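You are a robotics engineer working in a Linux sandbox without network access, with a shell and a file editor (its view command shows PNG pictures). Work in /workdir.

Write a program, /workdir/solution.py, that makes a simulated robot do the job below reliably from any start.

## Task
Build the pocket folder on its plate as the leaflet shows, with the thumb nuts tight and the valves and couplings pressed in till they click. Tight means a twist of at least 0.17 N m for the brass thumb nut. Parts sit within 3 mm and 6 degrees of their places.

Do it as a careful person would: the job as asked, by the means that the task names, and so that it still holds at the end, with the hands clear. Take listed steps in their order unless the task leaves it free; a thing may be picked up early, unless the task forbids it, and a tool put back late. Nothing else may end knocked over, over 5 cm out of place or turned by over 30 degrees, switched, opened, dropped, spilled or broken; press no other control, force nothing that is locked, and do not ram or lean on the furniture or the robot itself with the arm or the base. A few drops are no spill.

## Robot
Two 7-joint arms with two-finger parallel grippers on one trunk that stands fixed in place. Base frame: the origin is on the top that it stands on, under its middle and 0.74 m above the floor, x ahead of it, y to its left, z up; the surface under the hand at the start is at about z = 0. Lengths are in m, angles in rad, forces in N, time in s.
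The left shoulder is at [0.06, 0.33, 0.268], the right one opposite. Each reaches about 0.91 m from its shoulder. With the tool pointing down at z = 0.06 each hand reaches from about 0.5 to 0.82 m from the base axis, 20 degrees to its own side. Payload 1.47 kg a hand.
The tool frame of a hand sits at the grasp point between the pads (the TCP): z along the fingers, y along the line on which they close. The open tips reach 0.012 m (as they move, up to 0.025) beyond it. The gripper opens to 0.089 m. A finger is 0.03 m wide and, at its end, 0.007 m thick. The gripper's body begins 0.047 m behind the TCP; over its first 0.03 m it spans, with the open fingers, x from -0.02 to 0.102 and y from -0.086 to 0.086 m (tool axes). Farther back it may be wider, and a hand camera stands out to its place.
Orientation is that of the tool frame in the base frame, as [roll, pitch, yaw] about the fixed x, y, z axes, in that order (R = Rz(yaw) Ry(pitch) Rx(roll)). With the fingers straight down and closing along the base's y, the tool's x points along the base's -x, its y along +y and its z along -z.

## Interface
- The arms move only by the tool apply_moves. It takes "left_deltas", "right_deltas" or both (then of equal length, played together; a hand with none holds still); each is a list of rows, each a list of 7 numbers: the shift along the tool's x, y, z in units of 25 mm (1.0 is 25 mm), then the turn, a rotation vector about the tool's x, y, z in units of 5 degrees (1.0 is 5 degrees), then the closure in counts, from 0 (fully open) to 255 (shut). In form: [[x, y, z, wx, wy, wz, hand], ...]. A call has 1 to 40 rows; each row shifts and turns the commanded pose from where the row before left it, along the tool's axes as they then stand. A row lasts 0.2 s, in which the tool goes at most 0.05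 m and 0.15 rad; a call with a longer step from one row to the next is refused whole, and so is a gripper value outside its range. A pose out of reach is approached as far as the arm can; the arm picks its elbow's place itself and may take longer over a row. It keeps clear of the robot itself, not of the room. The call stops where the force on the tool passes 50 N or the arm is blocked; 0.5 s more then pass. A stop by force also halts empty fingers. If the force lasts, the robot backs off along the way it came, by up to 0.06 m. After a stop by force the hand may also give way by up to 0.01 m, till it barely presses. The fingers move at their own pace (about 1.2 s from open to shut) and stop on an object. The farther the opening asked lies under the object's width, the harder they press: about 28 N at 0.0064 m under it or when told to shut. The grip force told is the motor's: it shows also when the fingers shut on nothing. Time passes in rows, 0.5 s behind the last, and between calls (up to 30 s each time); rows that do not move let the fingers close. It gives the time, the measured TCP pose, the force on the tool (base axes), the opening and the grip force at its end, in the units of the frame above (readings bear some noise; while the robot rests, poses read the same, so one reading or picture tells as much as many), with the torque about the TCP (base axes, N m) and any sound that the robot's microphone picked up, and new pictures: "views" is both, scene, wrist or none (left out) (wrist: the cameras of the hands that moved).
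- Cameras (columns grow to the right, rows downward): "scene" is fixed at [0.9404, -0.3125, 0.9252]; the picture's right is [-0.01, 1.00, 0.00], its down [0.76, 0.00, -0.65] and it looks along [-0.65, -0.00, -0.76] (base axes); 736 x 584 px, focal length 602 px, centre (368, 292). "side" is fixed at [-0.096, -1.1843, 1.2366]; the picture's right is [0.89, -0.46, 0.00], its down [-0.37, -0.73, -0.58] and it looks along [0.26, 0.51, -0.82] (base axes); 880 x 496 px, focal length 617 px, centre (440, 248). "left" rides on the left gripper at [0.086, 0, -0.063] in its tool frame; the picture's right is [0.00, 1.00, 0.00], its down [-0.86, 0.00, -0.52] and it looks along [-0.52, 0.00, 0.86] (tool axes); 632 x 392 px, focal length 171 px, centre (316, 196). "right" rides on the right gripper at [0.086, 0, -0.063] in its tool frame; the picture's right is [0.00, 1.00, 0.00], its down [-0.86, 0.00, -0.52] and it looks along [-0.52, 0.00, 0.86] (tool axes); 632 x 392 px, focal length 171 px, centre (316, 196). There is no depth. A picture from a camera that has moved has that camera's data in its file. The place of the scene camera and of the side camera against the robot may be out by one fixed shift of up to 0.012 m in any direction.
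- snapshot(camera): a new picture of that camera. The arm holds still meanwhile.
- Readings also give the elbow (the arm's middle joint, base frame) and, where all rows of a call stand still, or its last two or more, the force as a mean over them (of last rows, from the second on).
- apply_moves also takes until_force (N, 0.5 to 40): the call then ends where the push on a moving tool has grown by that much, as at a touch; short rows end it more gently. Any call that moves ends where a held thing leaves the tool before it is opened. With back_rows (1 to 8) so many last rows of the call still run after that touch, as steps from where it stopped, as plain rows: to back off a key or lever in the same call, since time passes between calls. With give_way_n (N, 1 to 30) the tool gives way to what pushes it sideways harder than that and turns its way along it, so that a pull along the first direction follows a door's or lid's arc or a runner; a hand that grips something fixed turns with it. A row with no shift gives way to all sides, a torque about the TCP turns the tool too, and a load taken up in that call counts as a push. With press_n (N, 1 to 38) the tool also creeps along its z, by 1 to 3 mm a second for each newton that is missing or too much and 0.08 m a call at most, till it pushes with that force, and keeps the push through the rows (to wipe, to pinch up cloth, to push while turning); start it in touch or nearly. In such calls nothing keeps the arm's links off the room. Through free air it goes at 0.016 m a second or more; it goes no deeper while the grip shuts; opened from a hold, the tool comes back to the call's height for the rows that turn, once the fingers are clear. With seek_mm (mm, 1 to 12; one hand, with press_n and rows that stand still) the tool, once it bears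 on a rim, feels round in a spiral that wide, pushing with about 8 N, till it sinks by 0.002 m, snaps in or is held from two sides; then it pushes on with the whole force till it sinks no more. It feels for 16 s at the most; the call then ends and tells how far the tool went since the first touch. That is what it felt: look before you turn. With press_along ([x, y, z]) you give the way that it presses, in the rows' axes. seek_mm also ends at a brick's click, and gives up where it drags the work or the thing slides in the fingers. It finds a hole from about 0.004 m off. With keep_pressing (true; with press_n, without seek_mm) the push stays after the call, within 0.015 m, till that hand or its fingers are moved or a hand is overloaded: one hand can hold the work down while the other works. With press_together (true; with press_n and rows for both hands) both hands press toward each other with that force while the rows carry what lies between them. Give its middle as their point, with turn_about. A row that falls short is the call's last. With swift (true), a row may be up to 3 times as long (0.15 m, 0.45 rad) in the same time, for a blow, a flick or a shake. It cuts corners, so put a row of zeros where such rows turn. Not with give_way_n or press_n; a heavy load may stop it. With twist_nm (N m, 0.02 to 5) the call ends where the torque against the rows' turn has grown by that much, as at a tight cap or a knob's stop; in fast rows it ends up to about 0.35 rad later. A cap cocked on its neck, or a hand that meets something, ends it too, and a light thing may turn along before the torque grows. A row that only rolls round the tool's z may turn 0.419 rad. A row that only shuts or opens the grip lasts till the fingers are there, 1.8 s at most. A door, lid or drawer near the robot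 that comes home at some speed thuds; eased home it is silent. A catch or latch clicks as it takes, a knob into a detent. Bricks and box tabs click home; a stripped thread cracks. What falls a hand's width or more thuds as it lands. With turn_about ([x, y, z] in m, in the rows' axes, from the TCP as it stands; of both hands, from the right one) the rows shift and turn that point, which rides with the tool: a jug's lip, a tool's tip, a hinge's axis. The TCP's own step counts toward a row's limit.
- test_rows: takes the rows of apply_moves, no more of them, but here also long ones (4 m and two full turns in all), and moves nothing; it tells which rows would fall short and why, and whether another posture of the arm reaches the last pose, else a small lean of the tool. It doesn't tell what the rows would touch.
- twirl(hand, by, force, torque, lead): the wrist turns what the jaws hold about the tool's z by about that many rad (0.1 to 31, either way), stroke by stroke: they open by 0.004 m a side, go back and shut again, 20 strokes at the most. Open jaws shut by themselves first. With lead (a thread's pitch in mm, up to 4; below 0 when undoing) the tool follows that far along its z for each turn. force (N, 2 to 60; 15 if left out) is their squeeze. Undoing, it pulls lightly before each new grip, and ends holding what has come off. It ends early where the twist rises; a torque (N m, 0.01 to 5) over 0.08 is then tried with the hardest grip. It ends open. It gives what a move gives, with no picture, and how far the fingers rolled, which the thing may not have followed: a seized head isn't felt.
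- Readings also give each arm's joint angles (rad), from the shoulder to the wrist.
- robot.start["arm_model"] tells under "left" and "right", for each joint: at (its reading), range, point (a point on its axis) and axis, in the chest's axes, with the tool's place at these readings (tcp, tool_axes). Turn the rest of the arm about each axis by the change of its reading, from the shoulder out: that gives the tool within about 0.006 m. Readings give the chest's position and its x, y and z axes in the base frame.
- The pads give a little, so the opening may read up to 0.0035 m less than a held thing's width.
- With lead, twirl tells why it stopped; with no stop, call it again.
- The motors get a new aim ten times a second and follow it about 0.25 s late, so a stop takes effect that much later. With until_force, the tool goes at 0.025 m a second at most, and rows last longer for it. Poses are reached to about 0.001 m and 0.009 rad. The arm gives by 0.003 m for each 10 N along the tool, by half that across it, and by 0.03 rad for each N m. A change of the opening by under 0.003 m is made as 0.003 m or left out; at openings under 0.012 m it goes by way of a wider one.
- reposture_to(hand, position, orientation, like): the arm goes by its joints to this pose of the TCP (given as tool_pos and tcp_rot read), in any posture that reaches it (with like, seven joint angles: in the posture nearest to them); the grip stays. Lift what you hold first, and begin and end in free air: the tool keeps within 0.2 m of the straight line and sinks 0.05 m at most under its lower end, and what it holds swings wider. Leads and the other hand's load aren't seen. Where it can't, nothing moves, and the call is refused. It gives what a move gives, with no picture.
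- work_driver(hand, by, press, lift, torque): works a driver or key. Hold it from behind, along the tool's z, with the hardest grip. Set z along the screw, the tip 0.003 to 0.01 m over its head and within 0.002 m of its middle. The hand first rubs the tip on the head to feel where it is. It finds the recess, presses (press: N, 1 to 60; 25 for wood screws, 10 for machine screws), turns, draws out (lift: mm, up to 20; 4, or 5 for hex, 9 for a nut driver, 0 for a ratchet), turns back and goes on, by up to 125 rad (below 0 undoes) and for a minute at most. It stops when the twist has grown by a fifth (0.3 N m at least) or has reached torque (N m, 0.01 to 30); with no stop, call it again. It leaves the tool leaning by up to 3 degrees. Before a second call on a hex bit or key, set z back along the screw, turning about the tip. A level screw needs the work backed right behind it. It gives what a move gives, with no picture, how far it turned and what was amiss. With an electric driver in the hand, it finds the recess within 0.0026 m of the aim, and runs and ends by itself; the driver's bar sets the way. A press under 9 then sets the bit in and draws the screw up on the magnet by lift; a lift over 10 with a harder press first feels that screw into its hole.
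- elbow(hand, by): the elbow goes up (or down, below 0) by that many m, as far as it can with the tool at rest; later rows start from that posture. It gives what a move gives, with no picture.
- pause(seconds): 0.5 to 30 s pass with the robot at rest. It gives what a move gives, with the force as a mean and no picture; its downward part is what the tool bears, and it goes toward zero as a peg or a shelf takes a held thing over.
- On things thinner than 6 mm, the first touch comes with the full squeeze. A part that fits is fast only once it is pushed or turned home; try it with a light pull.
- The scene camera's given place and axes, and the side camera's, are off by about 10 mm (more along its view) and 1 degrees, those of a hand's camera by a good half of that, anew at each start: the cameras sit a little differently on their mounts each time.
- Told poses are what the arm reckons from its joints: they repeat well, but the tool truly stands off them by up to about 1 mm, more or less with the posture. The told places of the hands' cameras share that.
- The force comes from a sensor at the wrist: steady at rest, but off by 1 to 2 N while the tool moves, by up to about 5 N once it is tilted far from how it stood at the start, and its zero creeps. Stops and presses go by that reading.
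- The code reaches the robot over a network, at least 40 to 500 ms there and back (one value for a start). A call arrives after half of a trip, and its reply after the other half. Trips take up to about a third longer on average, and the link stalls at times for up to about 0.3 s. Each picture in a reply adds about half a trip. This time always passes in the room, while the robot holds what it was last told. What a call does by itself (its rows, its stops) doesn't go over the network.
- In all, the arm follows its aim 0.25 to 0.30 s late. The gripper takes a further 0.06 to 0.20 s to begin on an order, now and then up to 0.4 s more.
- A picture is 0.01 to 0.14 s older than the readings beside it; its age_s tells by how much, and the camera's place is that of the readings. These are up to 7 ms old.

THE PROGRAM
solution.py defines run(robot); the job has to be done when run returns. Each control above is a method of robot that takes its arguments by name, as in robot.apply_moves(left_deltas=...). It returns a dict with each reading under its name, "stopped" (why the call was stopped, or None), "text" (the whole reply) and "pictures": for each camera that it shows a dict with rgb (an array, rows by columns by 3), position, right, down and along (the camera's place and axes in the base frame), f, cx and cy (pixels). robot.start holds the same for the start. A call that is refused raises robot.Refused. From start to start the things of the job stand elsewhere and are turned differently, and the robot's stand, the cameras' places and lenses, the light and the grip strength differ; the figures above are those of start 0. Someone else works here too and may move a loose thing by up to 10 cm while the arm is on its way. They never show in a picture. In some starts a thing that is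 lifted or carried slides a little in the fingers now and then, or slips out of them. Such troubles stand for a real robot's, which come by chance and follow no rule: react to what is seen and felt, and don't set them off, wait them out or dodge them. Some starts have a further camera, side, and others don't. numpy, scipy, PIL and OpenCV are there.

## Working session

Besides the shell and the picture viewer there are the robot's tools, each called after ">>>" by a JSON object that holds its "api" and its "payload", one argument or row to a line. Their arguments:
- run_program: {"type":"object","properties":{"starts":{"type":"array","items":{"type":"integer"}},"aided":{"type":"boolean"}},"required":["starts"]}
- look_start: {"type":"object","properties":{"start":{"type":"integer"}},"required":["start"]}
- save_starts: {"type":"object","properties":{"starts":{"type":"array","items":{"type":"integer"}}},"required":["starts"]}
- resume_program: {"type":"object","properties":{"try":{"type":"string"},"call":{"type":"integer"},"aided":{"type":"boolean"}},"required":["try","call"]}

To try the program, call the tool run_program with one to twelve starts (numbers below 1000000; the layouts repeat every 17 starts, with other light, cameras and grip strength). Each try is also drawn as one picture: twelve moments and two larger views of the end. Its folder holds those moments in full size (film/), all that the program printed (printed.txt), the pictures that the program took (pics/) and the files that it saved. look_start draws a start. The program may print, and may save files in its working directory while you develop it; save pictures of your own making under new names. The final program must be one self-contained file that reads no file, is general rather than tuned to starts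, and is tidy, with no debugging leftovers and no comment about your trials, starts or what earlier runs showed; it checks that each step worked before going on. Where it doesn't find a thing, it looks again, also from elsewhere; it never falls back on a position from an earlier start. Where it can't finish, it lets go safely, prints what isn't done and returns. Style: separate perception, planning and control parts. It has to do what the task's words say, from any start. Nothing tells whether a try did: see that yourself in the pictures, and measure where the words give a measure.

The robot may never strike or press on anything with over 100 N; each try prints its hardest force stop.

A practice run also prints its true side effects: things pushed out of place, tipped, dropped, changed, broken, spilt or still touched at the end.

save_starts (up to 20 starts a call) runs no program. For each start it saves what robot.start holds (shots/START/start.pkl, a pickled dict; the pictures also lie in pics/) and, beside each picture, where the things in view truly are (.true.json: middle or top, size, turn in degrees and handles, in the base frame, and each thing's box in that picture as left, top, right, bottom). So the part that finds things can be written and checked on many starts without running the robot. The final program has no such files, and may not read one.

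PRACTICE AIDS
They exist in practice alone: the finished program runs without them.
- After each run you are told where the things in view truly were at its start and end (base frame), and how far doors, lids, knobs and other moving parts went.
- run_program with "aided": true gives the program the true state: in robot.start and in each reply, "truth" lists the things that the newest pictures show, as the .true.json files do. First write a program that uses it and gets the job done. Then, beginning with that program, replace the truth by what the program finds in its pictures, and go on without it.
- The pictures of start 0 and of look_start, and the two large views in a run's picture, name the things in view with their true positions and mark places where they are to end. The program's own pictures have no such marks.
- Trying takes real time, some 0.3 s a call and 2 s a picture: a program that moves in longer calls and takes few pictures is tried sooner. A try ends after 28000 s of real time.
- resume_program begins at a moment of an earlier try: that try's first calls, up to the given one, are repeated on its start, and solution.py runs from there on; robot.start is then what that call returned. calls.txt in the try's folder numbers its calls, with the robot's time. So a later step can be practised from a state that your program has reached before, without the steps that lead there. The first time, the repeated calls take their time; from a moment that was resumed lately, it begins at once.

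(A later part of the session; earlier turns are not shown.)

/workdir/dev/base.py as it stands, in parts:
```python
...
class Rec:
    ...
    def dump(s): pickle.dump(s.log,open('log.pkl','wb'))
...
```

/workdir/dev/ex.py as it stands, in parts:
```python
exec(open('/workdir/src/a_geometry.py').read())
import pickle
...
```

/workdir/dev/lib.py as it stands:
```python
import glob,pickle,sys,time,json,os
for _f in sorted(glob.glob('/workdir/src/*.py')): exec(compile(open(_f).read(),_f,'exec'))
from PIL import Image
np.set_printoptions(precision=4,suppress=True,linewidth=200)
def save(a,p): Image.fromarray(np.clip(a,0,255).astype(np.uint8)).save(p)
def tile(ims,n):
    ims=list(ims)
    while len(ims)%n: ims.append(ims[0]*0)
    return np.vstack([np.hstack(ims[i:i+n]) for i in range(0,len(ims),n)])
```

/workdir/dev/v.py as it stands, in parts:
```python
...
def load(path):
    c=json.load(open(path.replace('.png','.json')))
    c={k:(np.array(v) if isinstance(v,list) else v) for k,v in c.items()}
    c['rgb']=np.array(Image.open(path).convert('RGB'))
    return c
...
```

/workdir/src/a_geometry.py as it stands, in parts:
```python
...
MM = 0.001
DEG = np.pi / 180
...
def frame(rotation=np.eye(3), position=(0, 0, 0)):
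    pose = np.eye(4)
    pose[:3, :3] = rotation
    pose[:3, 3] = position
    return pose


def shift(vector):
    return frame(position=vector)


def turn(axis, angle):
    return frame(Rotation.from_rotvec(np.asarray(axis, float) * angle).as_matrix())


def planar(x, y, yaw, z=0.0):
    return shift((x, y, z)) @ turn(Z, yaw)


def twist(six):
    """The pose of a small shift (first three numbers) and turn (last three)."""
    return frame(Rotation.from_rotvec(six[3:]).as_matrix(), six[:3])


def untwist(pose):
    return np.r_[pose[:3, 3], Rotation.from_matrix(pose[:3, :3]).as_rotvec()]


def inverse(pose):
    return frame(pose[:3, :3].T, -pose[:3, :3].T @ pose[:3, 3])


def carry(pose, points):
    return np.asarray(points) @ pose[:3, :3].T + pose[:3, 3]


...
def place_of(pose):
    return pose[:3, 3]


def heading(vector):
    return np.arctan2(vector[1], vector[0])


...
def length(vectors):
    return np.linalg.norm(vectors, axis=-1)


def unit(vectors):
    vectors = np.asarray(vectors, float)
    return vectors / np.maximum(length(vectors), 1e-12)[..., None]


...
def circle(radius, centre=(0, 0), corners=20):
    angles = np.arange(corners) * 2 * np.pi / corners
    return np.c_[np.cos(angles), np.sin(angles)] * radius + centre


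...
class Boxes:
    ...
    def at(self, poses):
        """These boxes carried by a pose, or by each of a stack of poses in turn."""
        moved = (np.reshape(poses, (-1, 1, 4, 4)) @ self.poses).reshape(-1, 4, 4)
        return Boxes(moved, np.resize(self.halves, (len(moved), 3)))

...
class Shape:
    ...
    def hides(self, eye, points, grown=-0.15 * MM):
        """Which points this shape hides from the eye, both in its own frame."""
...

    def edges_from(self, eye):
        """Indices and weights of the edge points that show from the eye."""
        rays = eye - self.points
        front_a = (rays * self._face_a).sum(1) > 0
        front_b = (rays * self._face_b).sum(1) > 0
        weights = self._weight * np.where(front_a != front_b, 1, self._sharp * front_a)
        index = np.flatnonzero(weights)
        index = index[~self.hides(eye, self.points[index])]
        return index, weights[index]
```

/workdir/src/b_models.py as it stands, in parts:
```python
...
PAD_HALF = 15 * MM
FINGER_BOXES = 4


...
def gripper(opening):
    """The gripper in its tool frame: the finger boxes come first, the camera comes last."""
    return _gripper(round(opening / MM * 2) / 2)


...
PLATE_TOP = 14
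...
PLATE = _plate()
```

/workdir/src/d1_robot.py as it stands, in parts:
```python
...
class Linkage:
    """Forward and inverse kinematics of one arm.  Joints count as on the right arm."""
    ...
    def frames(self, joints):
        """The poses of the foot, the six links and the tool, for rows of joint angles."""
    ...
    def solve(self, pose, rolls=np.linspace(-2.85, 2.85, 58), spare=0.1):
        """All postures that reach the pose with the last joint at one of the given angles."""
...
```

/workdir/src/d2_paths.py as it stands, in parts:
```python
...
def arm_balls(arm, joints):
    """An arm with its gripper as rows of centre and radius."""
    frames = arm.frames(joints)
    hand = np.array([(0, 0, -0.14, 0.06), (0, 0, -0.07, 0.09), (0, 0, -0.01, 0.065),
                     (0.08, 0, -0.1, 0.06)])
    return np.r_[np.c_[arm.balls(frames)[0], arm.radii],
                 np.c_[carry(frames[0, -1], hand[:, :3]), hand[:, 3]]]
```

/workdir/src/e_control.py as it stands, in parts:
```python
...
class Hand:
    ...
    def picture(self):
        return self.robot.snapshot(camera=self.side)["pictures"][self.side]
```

View /workdir/pics/a.png

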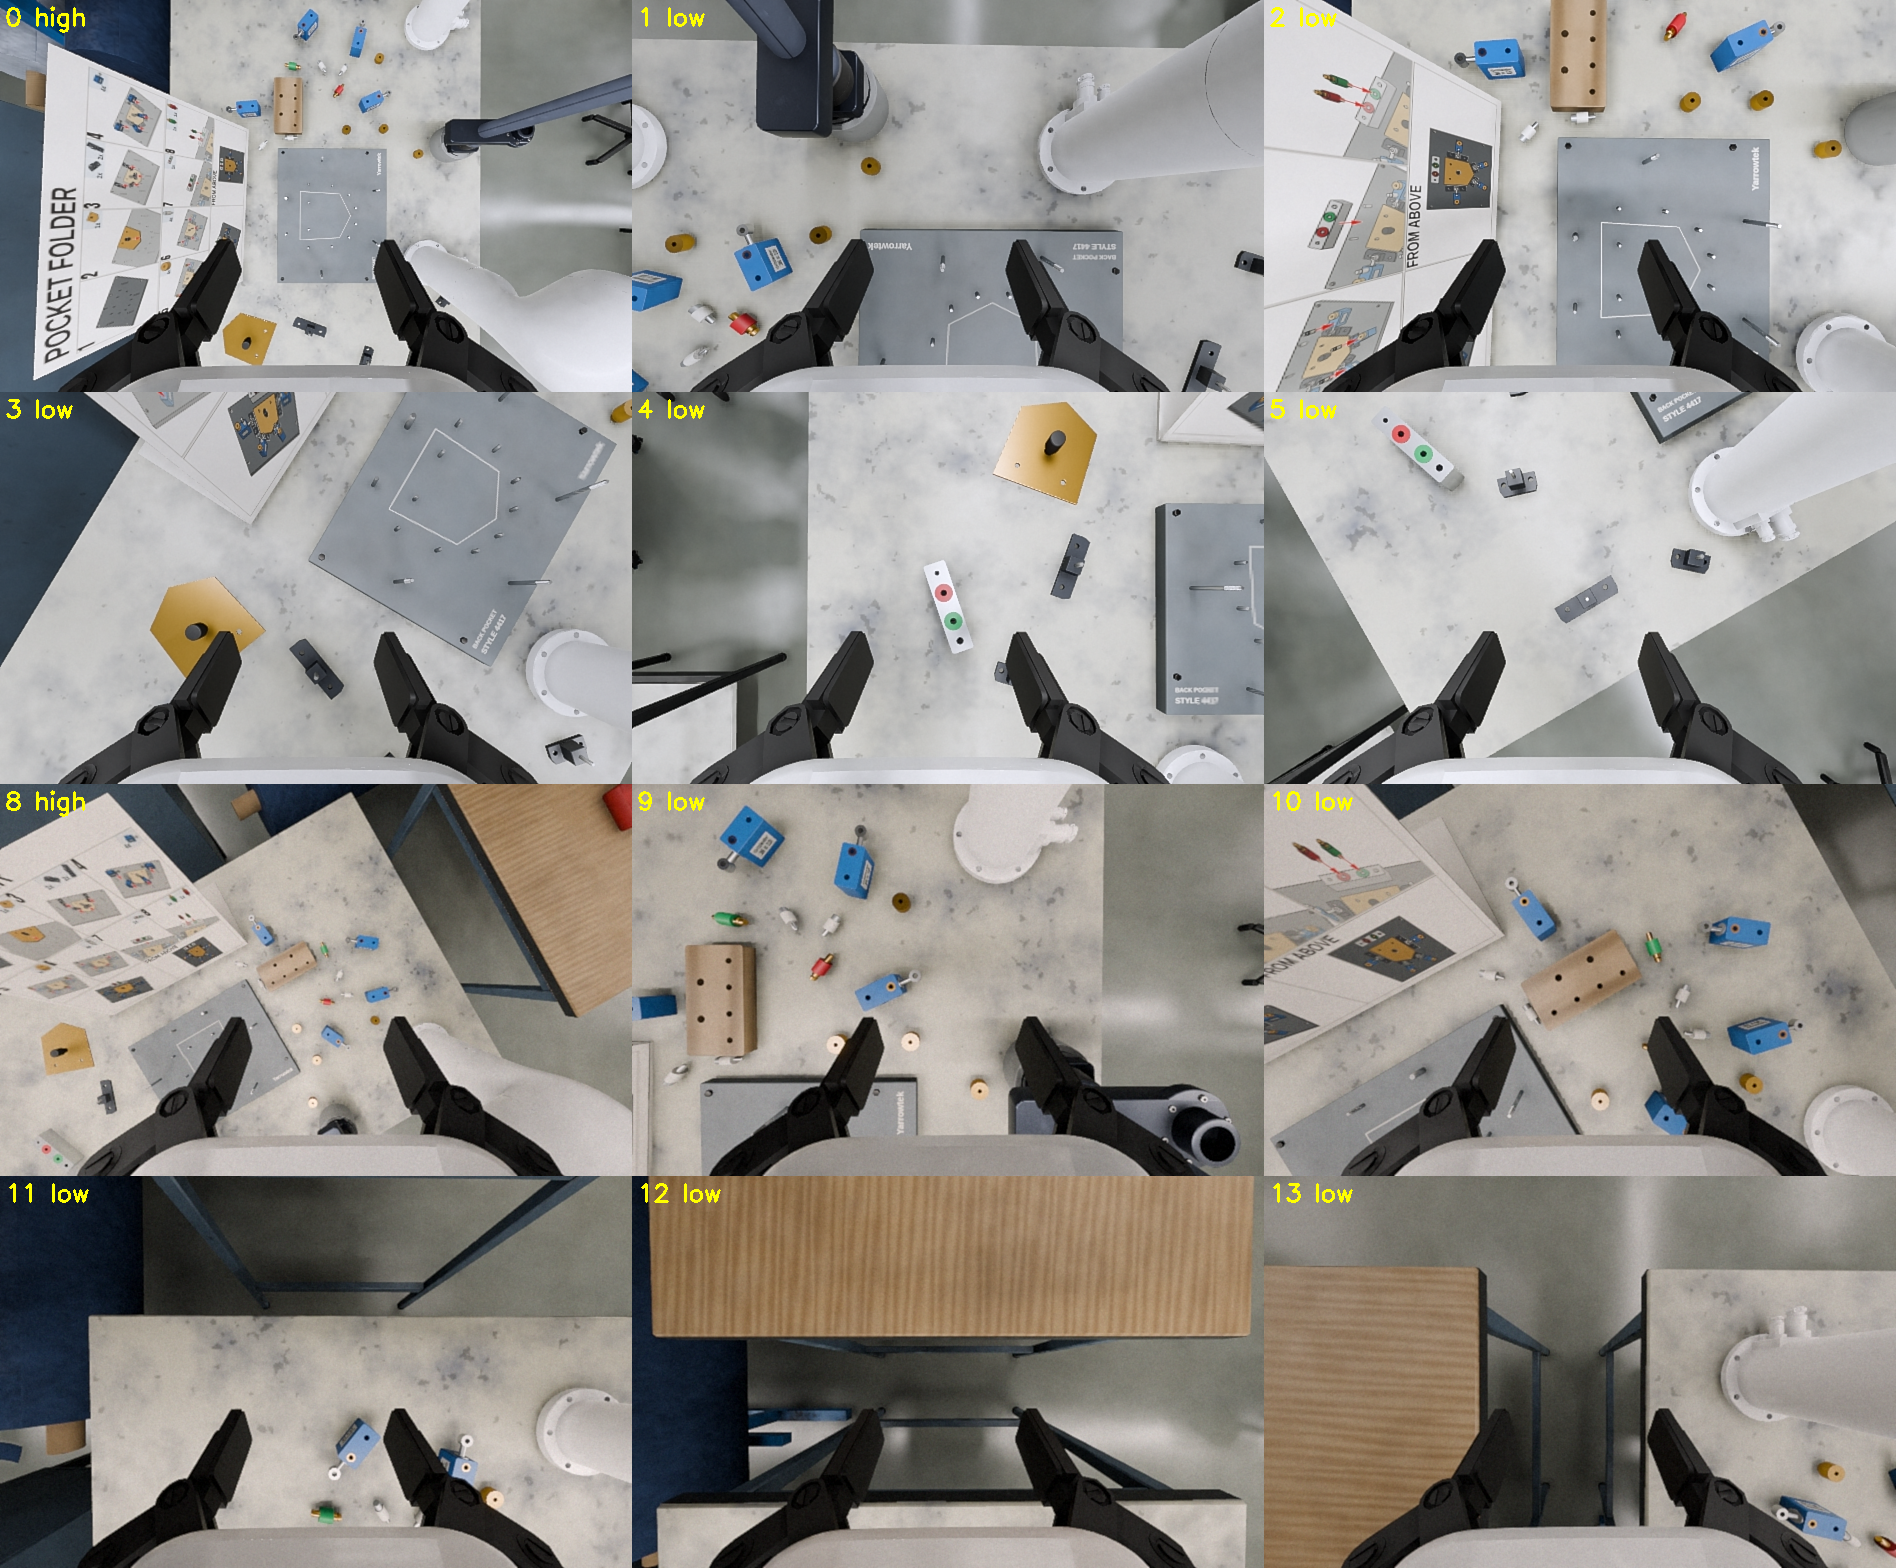

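```bash
cd /workdir; cat > dev/crops.py <<'E'
exec(open('/workdir/dev/lib.py').read())
def cam(p):
    u,_,vt=np.linalg.svd(np.column_stack([p['right'],p['down'],p['along']])); return frame(u@vt,p['position'])
def crop(p,C,size,n=110):
    T=cam(p); a=unit(np.array(C)-place_of(T)); r=unit(np.cross(T[:3,1],a)); d=np.cross(a,r)
    g=(np.arange(n)+.5)/n*size-size/2; L=carry(inverse(T),C+g[None,:,None]*r+g[:,None,None]*d); uv=np.array([p['cx'],p['cy']])+p['f']*L[...,:2]/L[...,2:]
    return cv2.remap(p['rgb'],(uv-.5).astype(np.float32),None,cv2.INTER_CUBIC)
rows=[]
for k in range(17,34):
    L=pickle.load(open(f'data/{k}.pkl','rb')); row=[]
    for name,cnt in (('throttle valve',9),('brass thumb nut',6)):
        got=[]
        for s in L['shots']:
            if s['tag'] in('low','cal'):
                p=s['pic']; T=cam(p)
                for t in L['start']['truth']:
                    if t['name']==name:
                        l=carry(inverse(T),t['centre']); uv=np.array([p['cx'],p['cy']])+p['f']*l[:2]/l[2]
                        if l[2]>0 and 60<uv[0]<570 and 15<uv[1]<230: got.append(crop(p,np.array(t['centre']),0.06))
        got=(got+[np.zeros((110,110,3),np.uint8)]*cnt)[:cnt]; row+=got
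    rows.append(np.hstack(row))
save(np.vstack(rows),'pics/a.png')
E
python dev/crops.py
```

```text
(no output)
```

View /workdir/pics/a.png

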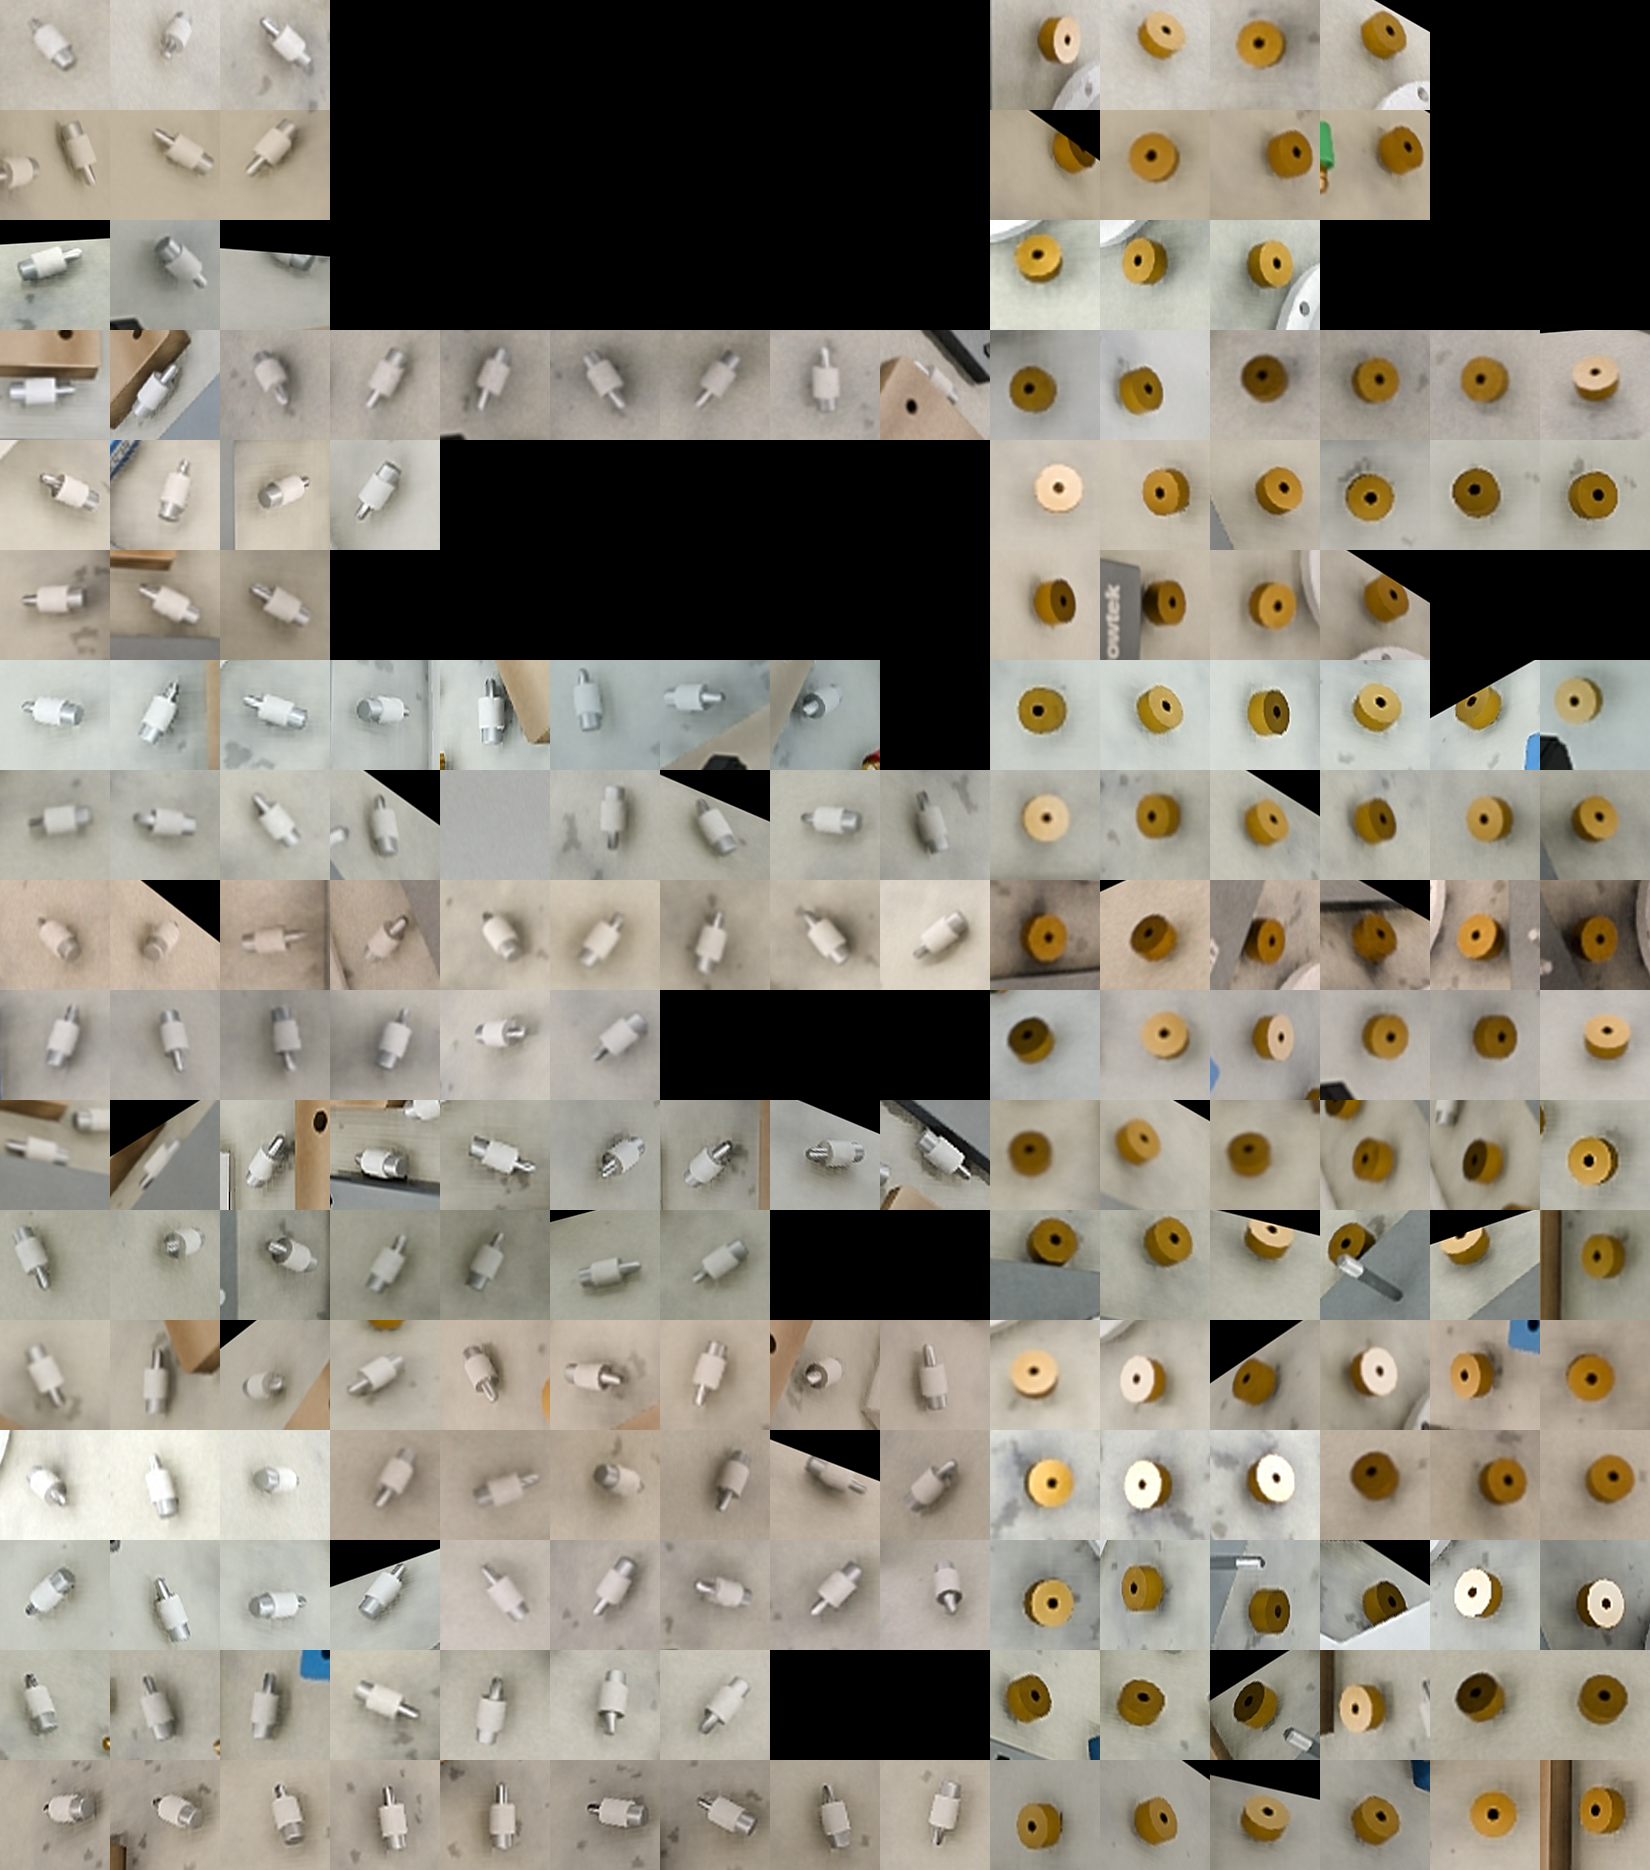

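```bash
cd /workdir; python - <<'E'
p='/workdir/src/a_geometry.py'; s=open(p).read()
old=s[s.index("    def edges_from(self, eye):"):]
new='''    def facing(self, eyes):
        """The weight of each edge point (columns) as it faces each eye (rows)."""
        rays = np.reshape(eyes, (-1, 1, 3)) - self.points
        front_a = (rays * self._face_a).sum(2) > 0
        front_b = (rays * self._face_b).sum(2) > 0
        return self._weight * np.where(front_a != front_b, 1, self._sharp * front_a)
'''
s=s.replace(old,new)
open(p,'w').write(s)
E
cat > src/c1_views.py <<'E'


# =============================================================================
# Perception
# =============================================================================

class TableGrid:
    """Square cells that cover the table round the robot; rows run along x."""

    LOW, HIGH = np.array([-0.36, -1.08]), np.array([0.88, 1.08])

    def __init__(self, cell, height, low=LOW, high=HIGH):
        self.cell = cell
        xs, ys = (np.arange(a, b, cell, dtype=np.float32) for a, b in zip(low, high))
        self.points = np.stack(np.meshgrid(xs, ys, np.float32(height), indexing="ij"), -1)[:, :, 0]


def camera_pose(picture):
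    u, _, vt = np.linalg.svd(np.column_stack([picture[k] for k in ("right", "down", "along")]))
    return frame(u @ vt, picture["position"])


class View:
    """A hand camera's picture, with the camera's pose and what the robot covers in it."""

    def __init__(self, picture, tool, opening, robot_balls, correction):
        self.colours = picture["rgb"].astype(np.float32)
        self.size = np.array(self.colours.shape[1::-1])
        self.focal, self.centre = picture["f"], np.array([picture["cx"], picture["cy"]])
        self.told, self.tool, self.opening = camera_pose(picture), tool, opening
        self._robot_depth = self._depth_of(robot_balls)
        self._fields = {}
        self.correct(correction)

    def correct(self, correction):
        """Sets how the camera truly sits against its told pose."""
        self.pose = self.told @ correction
        self.eye = place_of(self.pose)
        self._fingers = np.zeros(self.size[::-1], np.uint8)
        lattice = np.array(list(itertools.product(np.linspace(-1, 1, 5), repeat=3)))
        boxes = gripper(self.opening).boxes[:VISIBLE_BOXES].at(self.tool)
        for pose, half in zip(boxes.poses, boxes.halves):
            pixels, depths = self.project(carry(pose, lattice * half))
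            hull = cv2.convexHull(np.round(pixels[depths > 0.01]).astype(np.int32))
            cv2.fillConvexPoly(self._fingers, hull, 1)
        self._fingers = cv2.dilate(self._fingers, np.ones((3, 3))) > 0

    def _depth_of(self, balls, step=4):
        columns, rows = np.meshgrid(*(np.arange(step / 2, n + step, step) for n in self.size))
        rays = np.dstack([(np.dstack([columns, rows]) - self.centre) / self.focal,
                          np.ones_like(rows)]).astype(np.float32)
        centres = carry(inverse(self.told), balls[:, :3]).astype(np.float32)
        along = unit(rays).astype(np.float32) @ centres.T
        met = (along > 0) & (length(centres) ** 2 - along ** 2 < (balls[:, 3] + 0.008) ** 2)
        depth = np.where(met, along, 9).min(2) / length(rays)
        return np.kron(depth, np.ones((step, step)))

    def project(self, points):
        local = carry(inverse(self.pose), points)
        depths = np.maximum(local[..., 2], 1e-3)
        return self.centre + self.focal * local[..., :2] / depths[..., None], depths

    def shows(self, points):
        """Which points lie in the picture, not behind the robot."""
        pixels, depths = self.project(points)
        inside = ((pixels > 3) & (pixels < self.size - 3)).all(-1) & (depths > 0.02)
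        column, row = np.moveaxis(np.where(inside[..., None], pixels, 0).astype(int), -1, 0)
        return inside & ~self._fingers[row, column] & (depths < self._robot_depth[row, column])

    def pixel_size(self, points):
        """The width of a pixel at the points."""
        return self.project(points)[1] / self.focal

    def slant(self, points):
        return np.arccos(unit(self.eye - points)[..., 2])

    def sample(self, pixels, image=None, method=cv2.INTER_LINEAR):
        return cv2.remap(self.colours if image is None else image,
                         np.clip(pixels - 0.5, -9, 9999).astype(np.float32), None, method,
                         borderMode=cv2.BORDER_REPLICATE)

    def from_above(self, grid):
        """The colours on a grid, with the bare table as (1, 1, 1), and where they are known."""
        known = self.shows(grid.points)
        colours = self.sample(self.project(grid.points)[0])
        return colours / self.white, known

    @functools.cached_property
    def white(self):
        """The colour of the bare table."""
        pixels = self.colours[::3, ::3].reshape(-1, 3)
        light = pixels[pixels.min(1) > 0.75 * np.percentile(pixels.min(1), 92)]
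        return np.median(light, 0)

    def edge_field(self, level):
        """Per pixel how clearly an edge runs there, as a vector at twice its normal's angle."""
        if level not in self._fields:
            image = cv2.resize(self.colours / self.white, None, fx=0.5 ** level, fy=0.5 ** level,
                               interpolation=cv2.INTER_AREA)
            image = cv2.GaussianBlur(image, None, 0.6)
            gx, gy = (cv2.Scharr(image, -1, dx, 1 - dx) / 32 for dx in (1, 0))
            xx, yy, xy = (cv2.GaussianBlur(product.mean(2), None, 0.7)
                          for product in (gx * gx, gy * gy, gx * gy))
            floor = 0.012 ** 2 + 3 * np.percentile(xx + yy, 30)
            self._fields[level] = np.dstack([xx - yy, 2 * xy]) / (xx + yy + floor)[..., None]
        return self._fields[level]


class Outline:
    """The edge points of a shape that a view should show, and where they fall in it."""

    def __init__(self, view, shape, pose, others=()):
        self.view = view
        eye = carry(inverse(pose), view.eye)
        weights = shape.facing(eye)[0]
        index = np.flatnonzero(weights)
        index = index[~shape.hides(eye, shape.points[index])]
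        whole = weights[index].sum()
        index = index[view.shows(carry(pose, shape.points[index]))]
        for other in others:
            index = index[~other.hides(view.eye, carry(pose, shape.points[index]))]
        self.share = weights[index].sum() / whole
        self.local, self.painted = shape.points[index], shape.painted[index]
        points = carry(pose, self.local)
        self.pixels = view.project(points)[0]
        runs = view.project(points + 0.1 * MM * shape.tangents[index] @ pose[:3, :3].T)[0] \
            - self.pixels
        self.normals = unit(runs)[:, ::-1] * (1, -1)
        self.weights = weights[index] * np.minimum(length(runs) * 10 * shape.spacing, 3)

    def evidence(self):
        """How well the picture bears the edges out, from about 0 (not at all) to 1."""
        if not len(self.pixels):
            return 0.0
        field = self.view.sample(self.pixels[None], self.view.edge_field(0))[0]
        return (field * doubled(self.normals)).sum(1) @ self.weights / self.weights.sum()

    def snap(self, reach):
        """Moves each point to the edge that the picture has within reach, and weighs it anew."""
        if not len(self.pixels):
            return self
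        fine = max(1, round(reach / 5))
        steps = np.arange(-reach - 2 * fine, reach + 2.01 * fine, 0.25 * fine)
        across = self.pixels[:, None] + steps[:, None] * self.normals[:, None]
        along = self.normals[:, None, ::-1] * (0.7, -0.7) * fine
        profiles = sum(self.view.sample(across + k * along, method=cv2.INTER_CUBIC)
                       for k in (-1, 0, 1)) / (3 * self.view.white)
        profiles = ndimage.gaussian_filter1d(profiles, 1.5, axis=1)
        grey = profiles.mean(2)
        strength = np.where(self.painted[:, None],
                            grey[:, 8:-8] - (grey[:, :-16] + grey[:, 16:]) / 2,
                            length(profiles[:, 10:-6] - profiles[:, 6:-10]) / np.sqrt(3))
        before, here, after, steps = strength[:, :-2], strength[:, 1:-1], strength[:, 2:], steps[9:-9]
        peaks = np.where((here >= before) & (here > after), here, 0)
        best = np.arange(len(peaks)), (peaks * np.exp(-1.4 * (steps / reach) ** 2)).argmax(1)
        bend = np.minimum(before[best] - 2 * here[best] + after[best], -1e-6)
        offsets = steps[best[1]] + fine * np.clip((before[best] - after[best]) / bend, -1, 1) / 8
        self.pixels = self.pixels + offsets[:, None] * self.normals
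        self.weights = self.weights * np.clip((peaks[best] - 0.015) / 0.08, 0, 1)
        return self

    def equations(self, pose, about, spread):
        """The misfits in pixels, their weights, and their slopes for twists in the given frames."""
        points = carry(pose, self.local)
        pixels, depths = self.view.project(points)
        misfits = ((pixels - self.pixels) * self.normals).sum(1)
        outward = ((pixels - self.view.centre) * self.normals).sum(1)
        pulls = np.c_[self.view.focal * self.normals, -outward] / depths[:, None] \
            @ self.view.pose[:3, :3].T
        slopes = [np.c_[pulls @ axes[:3, :3], np.cross(points - place_of(axes), pulls) @ axes[:3, :3]]
                  for axes in about]
        return misfits, self.weights / (1 + (misfits / spread) ** 2) / EDGE_NOISE ** 2, np.hstack(slopes)


EDGE_NOISE = 0.9
ON_TABLE = np.array([20 * MM, 20 * MM, 0.2 * MM, 0.3 * DEG, 0.3 * DEG, 20 * DEG])


def doubled(normals):
    x, y = normals[..., 0], normals[..., 1]
    return np.stack([x * x - y * y, 2 * x * y], -1)


def fit(views, shape, pose, freedom=ON_TABLE, axes=None, reaches=(4, 2.5, 1.5), others=()):
    """Refines a pose on the pictures' edges.

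    The freedom tells how far it may well shift along and turn about the axes.
    """
    axes = shift(carry(pose, shape.middle)) if axes is None else axes
    local, six = inverse(axes) @ pose, np.zeros(6)
    for reach in reaches:
        outlines = [Outline(view, shape, pose, others).snap(reach) for view in views]
        for _ in range(3):
            moved = axes @ shift(six[:3])
            misfits, weights, slopes = (np.concatenate(part) for part in zip(
                *(outline.equations(pose, [moved], 0.35 * reach) for outline in outlines)))
            six -= np.linalg.solve(slopes.T * weights @ slopes + np.diag(freedom ** -2.0),
                                   slopes.T @ (weights * misfits) + six / freedom ** 2)
            pose = axes @ twist(six) @ local
    return pose


def calibrate(views, plate):
    """Finds how a hand's camera truly sits, and the plate's pose, from views of the plate."""
    freedom = np.r_[0.05, 0.05, 1e-5, 1e-4, 1e-4, 0.3, [5 * MM] * 3, [0.7 * DEG] * 3]
    state, start = np.zeros(12), plate
    for reach in (12, 8, 5, 3, 2, 1.5):
        for view in views:
            view.correct(twist(state[6:]))
        outlines = [Outline(view, PLATE, plate).snap(reach) for view in views]
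        for _ in range(3):
            misfits, weights, slopes = (np.concatenate(part) for part in zip(
                *(outline.equations(plate, [plate, outline.view.pose], 0.3 * reach)
                  for outline in outlines)))
            slopes[:, 6:] *= -1
            state -= np.linalg.solve(slopes.T * weights @ slopes + np.diag(freedom ** -2.0),
                                     slopes.T @ (weights * misfits) + state / freedom ** 2)
            plate = start @ twist(state[:6])
            for view in views:
                view.pose = view.told @ twist(state[6:])
    for view in views:
        view.correct(twist(state[6:]))
    return twist(state[6:]), plate


def best_fit(view, shape, poses, **options):
    """Fits each of the poses; gives the best as (evidence, pose)."""
    fitted = [fit([view], shape, pose, **options) for pose in poses]
    return max(((Outline(view, shape, pose, options.get("others", ())).evidence(), pose)
                for pose in fitted), key=lambda pair: pair[0])


def find_plate(view):
    """The plate's pose from a view from high up, or None."""
    grid = TableGrid(6 * MM, PLATE_TOP * MM)
    colours, known = view.from_above(grid)
    shade = cv2.GaussianBlur(np.log(colours.mean(2) + 0.05), None, 1.2)
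    known = cv2.erode(known.astype(np.uint8), np.ones((5, 5)))
    slopes = np.dstack(np.gradient(shade)) * known[..., None]
    slopes /= length(slopes)[..., None] + 0.03
    half = PLATE.boxes.halves[0, :2] / grid.cell
    offsets = np.dstack(np.mgrid[-42:43, -42:43])
    guesses = []
    for yaw in np.arange(0, np.pi, 4 * DEG):
        axes = turn(Z, yaw)[:2, :2]
        local = offsets @ axes
        beyond = np.abs(local) - half
        rim = np.exp(-beyond ** 2) * (beyond[..., ::-1] < 0) * np.sign(local) @ axes.T
        score = sum(cv2.filter2D(slopes[..., k], -1, rim[..., k], borderType=cv2.BORDER_CONSTANT)
                    for k in (0, 1))
        guesses.append((score.max(), *grid.points.reshape(-1, 3)[score.argmax(), :2], yaw))
    _, x, y, yaw = max(guesses)
    loose = np.array([0.05, 0.05, 0.01, 1 * DEG, 1 * DEG, 0.3])
    evidence, pose = best_fit(view, PLATE, [planar(x, y, yaw), planar(x, y, yaw + np.pi)],
                              freedom=loose, reaches=(6, 4, 2))
    return evidence, planar(*place_of(pose)[:2], heading(pose[:3, 0]))
E
python - <<'E'
p='/workdir/src/b_models.py'; s=open(p).read()
s=s.replace("FINGER_BOXES = 4\n","FINGER_BOXES, VISIBLE_BOXES = 4, 8\n")
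open(p,'w').write(s)
E
cat > dev/data.py <<'E'
exec(open('/workdir/dev/lib.py').read())
def load(k):
    L=pickle.load(open(f'/workdir/data/{k}.pkl','rb')); arms={s:Linkage(s,L['start']) for s in ('left','right')}
    views=[]
    for s in L['shots']:
        c=s['cam']
        if c=='scene': continue
        rd=s['rd']; tool=frame(Rotation.from_euler('xyz',rd[c+'_tcp_rot']).as_matrix(),rd[c+'_tool_pos'])
        balls=[MAST_BALLS]
        for side,a in arms.items():
            b=arm_balls(a,np.array(rd[side+'_joint angles'])*a.signs)
            balls.append(b if side!=c else b[:len(BALL_LINK)][BALL_LINK<5])
        v=View(s['pic'],tool,rd[c+'_grip_width'],np.vstack(balls),np.eye(4)); v.side=c; v.tag=s['tag']; views.append(v)
    return L,views
def draw(v,items,scale=1,col=(255,0,255)):
    im=cv2.resize(v.colours.astype(np.uint8),None,fx=scale,fy=scale,interpolation=cv2.INTER_CUBIC)
    for shape,T in items:
        for x,y in Outline(v,shape,T).pixels*scale-.5: cv2.circle(im,(int(x*16),int(y*16)),12,col,-1,cv2.LINE_AA,4)
    return im
def zoom(v,items,C,size,n=400,col=(255,0,255)):
    C=np.array(C); a=unit(C-v.eye); up=Z if abs(a[2])<0.97 else v.pose[:3,1]; r=unit(np.cross(a,up)); d=np.cross(a,r)
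    g=(np.arange(n)+.5)/n*size-size/2; im=np.clip(v.sample(v.project(C+g[None,:,None]*r+g[:,None,None]*d)[0],method=cv2.INTER_CUBIC),0,255).astype(np.uint8).copy()
    D=length(C-v.eye)
    for shape,T in items:
        P=carry(T,Outline(v,shape,T).local)-v.eye
        for x,y in np.c_[P@r,P@d]/(P@a)[:,None]*D/size*n+n/2-.5:
            if 0<=x<n and 0<=y<n: cv2.circle(im,(int(x*16),int(y*16)),12,col,-1,cv2.LINE_AA,4)
    return im
E
cat > dev/t1.py <<'E'
exec(open('/workdir/dev/data.py').read())
CAL={}
for k in range(17,34):
    t=time.time(); L,views=load(k); out=f'{k} load {time.time()-t:.1f} '
    res=[]
    for v in views:
        if v.tag=='high':
            t=time.time(); e,P=find_plate(v); res.append((e,P)); out+=f'| {e:.2f} {place_of(P)[:2]} {heading(P[:3,0])/DEG:.1f} {time.time()-t:.1f}s '
    print(out); P=max(res,key=lambda r:r[0])[1]
    for side in ('left','right'):
        vs=[v for v in views if v.side==side and Outline(v,PLATE,P).share>0.3]
        t=time.time(); c,Q=calibrate(vs,P); CAL[k,side]=(c,Q)
        print('   ',side,len(vs),np.round(untwist(c)*1000,1),place_of(Q)[:2],round(heading(Q[:3,0])/DEG,2),np.round([Outline(v,PLATE,Q).evidence() for v in vs],2),round(time.time()-t,1))
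pickle.dump(CAL,open('/workdir/data/cal.pkl','wb'))
E
python dev/t1.py
```

```text
17 load 0.2 | 0.88 [ 0.3345 -0.3047] 0.2 0.3s | 0.83 [ 0.3285 -0.3047] 0.5 0.3s 
    left 1 [-0.1 -0.   7.2 -0.2  7.5 -0.1] [ 0.3316 -0.3031] 0.18 [0.88] 0.0
    right 6 [-0.2  5.9  7.2  1.1 -1.   8.2] [ 0.325  -0.3001] 0.05 [0.83 0.9  0.87 0.88 0.93 0.92] 0.3
18 load 0.3 | 0.87 [ 0.3277 -0.2941] 0.5 0.3s | 0.86 [ 0.3237 -0.3065] 0.4 0.3s 
    left 1 [ 0.   0.  -2.  13.7 -7.4 -0. ] [ 0.3275 -0.3016] 0.52 [0.87] 0.0
    right 6 [ -4.   -1.5  11.8 -11.   -5.    5.7] [ 0.3258 -0.3002] 0.08 [0.85 0.93 0.9  0.92 0.95 0.94] 0.3
19 load 0.2 | 0.80 [0.3732 0.2006] -45.2 0.3s | 0.11 [ 0.4433 -0.6491] 144.0 0.3s 
    left 6 [ 3.9  5.2  4.2 -2.2 -4.2 -1.4] [0.3715 0.1942] -45.17 [0.8  0.91 0.86 0.93 0.93 0.9 ] 0.3
    right 2 [  0.6  -0.1  14.4  -5.3  -7.8 -75.4] [0.3514 0.1887] -40.82 [0.79 0.68] 0.1
20 load 0.1 | 0.85 [0.3357 0.2036] -0.5 0.3s | 0.83 [0.3311 0.1978] 0.1 0.3s 
    left 6 [ 4.3 -1.7 -2.4  4.3 11.7 -5.8] [0.325  0.1998] -0.03 [0.88 0.95 0.93 0.91 0.93 0.92] 0.3
    right 1 [ -0.1  -0.1   1.3 -13.7   6.6   0.3] [0.3241 0.1986] 0.08 [0.83] 0.0
21 load 0.2 | 0.81 [0.3339 0.2937] 0.1 0.3s | 0.17 [ 0.5754 -0.5435] -90.4 0.3s 
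    left 6 [ -4.2   0.4   0.4  -8.9 -11.3   1.4] [0.3252 0.3006] -0.07 [0.83 0.92 0.9  0.91 0.92 0.92] 0.3
    right 1 [ 0.1 -0.2  7.5 -1.7 -0.5  0.1] [0.3276 0.3048] -0.53 [0.83] 0.0
22 load 0.1 | 0.89 [ 0.323  -0.3025] -0.1 0.3s | 0.84 [ 0.3259 -0.3019] 0.1 0.3s 
    left 1 [ 0.   0.   2.2  1.9 -2.9  0. ] [ 0.3237 -0.304 ] -0.07 [0.89] 0.0
    right 6 [ -1.4  -2.8   4.3 -11.1   2.3   0.3] [ 0.3251 -0.3002] 0.12 [0.84 0.93 0.88 0.9  0.94 0.94] 0.3
23 load 0.1 | 0.87 [0.3272 0.2951] 0.0 0.3s | 0.32 [ 0.0409 -0.3617] 143.4 0.3s 
    left 7 [-0.1  0.5  2.3 -8.1  3.9 -3.1] [0.3245 0.3007] 0.06 [0.87 0.93 0.92 0.87 0.94 0.93 0.94] 0.3
    right 1 [ 0.1 -0.   6.6 -7.7  7.7 -0.3] [0.3369 0.305 ] -0.44 [0.72] 0.0
24 load 0.1 | 0.84 [0.3238 0.2949] -0.3 0.3s | 0.81 [0.3267 0.2895] -0.2 0.3s 
    left 7 [-0.6  4.1 -4.3  1.9 -2.6 -4.3] [0.3248 0.299 ] 0.02 [0.85 0.92 0.91 0.87 0.92 0.93 0.93] 0.3
    right 1 [ 0.  -0.   4.  -9.1 -9.5 -0.1] [0.3251 0.2958] -0.18 [0.81] 0.0
25 load 0.2 | 0.82 [0.326  0.2012] -0.2 0.3s | 0.82 [0.3257 0.2017] -0.5 0.3s 
    left 6 [ 1.5 -2.6 -1.9 -3.  -0.6 -0.8] [0.3244 0.2001] -0.01 [0.82 0.91 0.85 0.86 0.88 0.87] 0.3
    right 1 [ 0.   0.   1.7  1.9 -6.8 -0.1] [0.328  0.2041] -0.55 [0.82] 0.0
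26 load 0.1 | 0.80 [0.3213 0.094 ] 0.1 0.3s | 0.79 [0.3227 0.0912] 0.1 0.3s 
    left 6 [ 7.8  0.6  1.5 -7.2 -4.7  2.6] [0.325  0.0995] -0.01 [0.8  0.94 0.89 0.89 0.91 0.89] 0.3
    right 3 [-5.3  4.5 -0.7 -1.3 -1.4 -4.6] [0.3245 0.0998] 0.24 [0.82 0.87 0.91] 0.1
27 load 0.1 | 0.79 [0.2789 0.0911] 0.7 0.3s | 0.85 [0.2696 0.0986] 0.2 0.3s 
    left 6 [ 5.5  2.6 -7.4 -6.4  1.2 10.9] [0.2757 0.1001] -0.02 [0.79 0.82 0.88 0.9  0.88 0.86] 0.3
    right 3 [ -2.2  -0.3   8.3   8.3  -2.  -12.6] [0.2706 0.0985] 0.89 [0.83 0.91 0.92] 0.1
28 load 0.1 | 0.85 [0.3269 0.1944] 0.4 0.3s | 0.82 [0.3284 0.199 ] -0.4 0.3s 
    left 6 [ 2.1  4.8 14.3 -1.1  1.7 10.2] [0.3243 0.1999] -0.03 [0.85 0.94 0.91 0.91 0.9  0.9 ] 0.3
    right 1 [ 0.   0.  -4.5 -6.6 -3.3 -0. ] [0.3263 0.2019] -0.43 [0.81] 0.0
29 load 0.1 | 0.82 [0.3188 0.2991] 0.5 0.3s | 0.19 [ 0.5847 -0.5424] -89.9 0.3s 
    left 6 [ 4.5 -0.5  2.8  4.3  0.1  8.6] [0.3249 0.3005] -0.07 [0.82 0.93 0.88 0.88 0.94 0.94] 0.3
    right 1 [ 0.  -0.   7.  -3.8  5.2 -0.2] [0.3249 0.3034] 0.02 [0.87] 0.0
30 load 0.1 | 0.84 [0.326  0.1003] 0.2 0.3s | 0.81 [0.3185 0.0953] 0.6 0.3s 
    left 6 [ 0.2  1.7  3.9  5.1 -0.6  5.2] [0.3249 0.0998] -0.06 [0.84 0.95 0.9  0.91 0.93 0.89] 0.3
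    right 3 [-4.9  0.7  8.6  0.2 -0.8  7.6] [0.3249 0.0991] 0.11 [0.82 0.82 0.92] 0.1
31 load 0.1 | 0.88 [0.3273 0.2031] -1.0 0.3s | 0.85 [0.3267 0.1937] -0.3 0.3s 
    left 6 [ -1.3  -3.2   4.3  -0.9   6.9 -17.6] [0.3256 0.1996] 0.1 [0.87 0.96 0.93 0.92 0.94 0.93] 0.3
    right 1 [-0.1 -0.   4.3 -2.9 -3.2  0. ] [0.3262 0.196 ] -0.27 [0.85] 0.0
32 load 0.1 | 0.83 [0.3352 0.1471] -0.1 0.3s | 0.84 [0.3216 0.1492] -0.2 0.3s 
    left 6 [ 6.1  2.8 -5.  -3.  10.3 -1.6] [0.3241 0.1503] 0.05 [0.87 0.95 0.92 0.93 0.94 0.91] 0.3
    right 3 [  8.3  -0.6  13.9   6.1 -13.6 -15. ] [0.3198 0.1452] 0.63 [0.77 0.77 0.86] 0.1
33 load 0.1 | 0.87 [0.3243 0.1559] 0.1 0.3s | 0.83 [0.3241 0.1445] -0.3 0.3s 
    left 6 [-1.5 -4.5  2.1  2.   6.8  1.2] [0.3251 0.1504] 0.0 [0.87 0.96 0.92 0.93 0.94 0.91] 0.3
    right 3 [-14.4   8.5  -9.8  16.1  -0.  -28.7] [0.3232 0.1625] 1.08 [0.85 0.87 0.84] 0.1
```

```bash
cd /workdir; cat >> dev/data.py <<'E'
def loadcal(k):
    L,views=load(k); CAL=pickle.load(open('/workdir/data/cal.pkl','rb'))
    near='right' if CAL[k,'left'][1][1,3]<0 else 'left'
    for v in views: v.correct(CAL[k,v.side][0])
    return L,views,CAL[k,near][1],near
E
cat > dev/t2.py <<'E'
exec(open('/workdir/dev/data.py').read())
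L,views,P,near=loadcal(20)
a=np.array([0.566,0.382,0]); b=np.array([0.549,-0.039,0]); yaw=heading(a-b)-np.pi/2
B=planar(*(a+b)[:2]/2,yaw)@turn(Z,-np.pi/2)@turn(X,60*DEG)
print(B)
ims=[]
for i in (0,2,7,8):
    v=views[i]; u,w=np.meshgrid(np.arange(-230,230,.5),np.arange(320,-20,-.5)); pts=carry(B,np.dstack([u,w,u*0])*MM)
    im=v.sample(v.project(pts)[0],method=cv2.INTER_CUBIC).clip(0,255).astype(np.uint8).copy()
    for x in range(-200,201,50): cv2.line(im,(460+2*x,0),(460+2*x,8),(255,0,0)); cv2.putText(im,str(x),(450+2*x,22),0,0.4,(255,0,0))
    for y in range(0,301,50): cv2.line(im,(0,640-2*y),(8,640-2*y),(255,0,0)); cv2.putText(im,str(y),(10,644-2*y),0,0.4,(255,0,0))
    ims.append(im)
save(tile(ims,2),'pics/a.png')
E
python dev/t2.py
```

```text
[[-0.0403  0.4996 -0.8653  0.5575]
 [-0.9992 -0.0202  0.0349  0.1715]
 [ 0.      0.866   0.5     0.    ]
 [ 0.      0.      0.      1.    ]]
```

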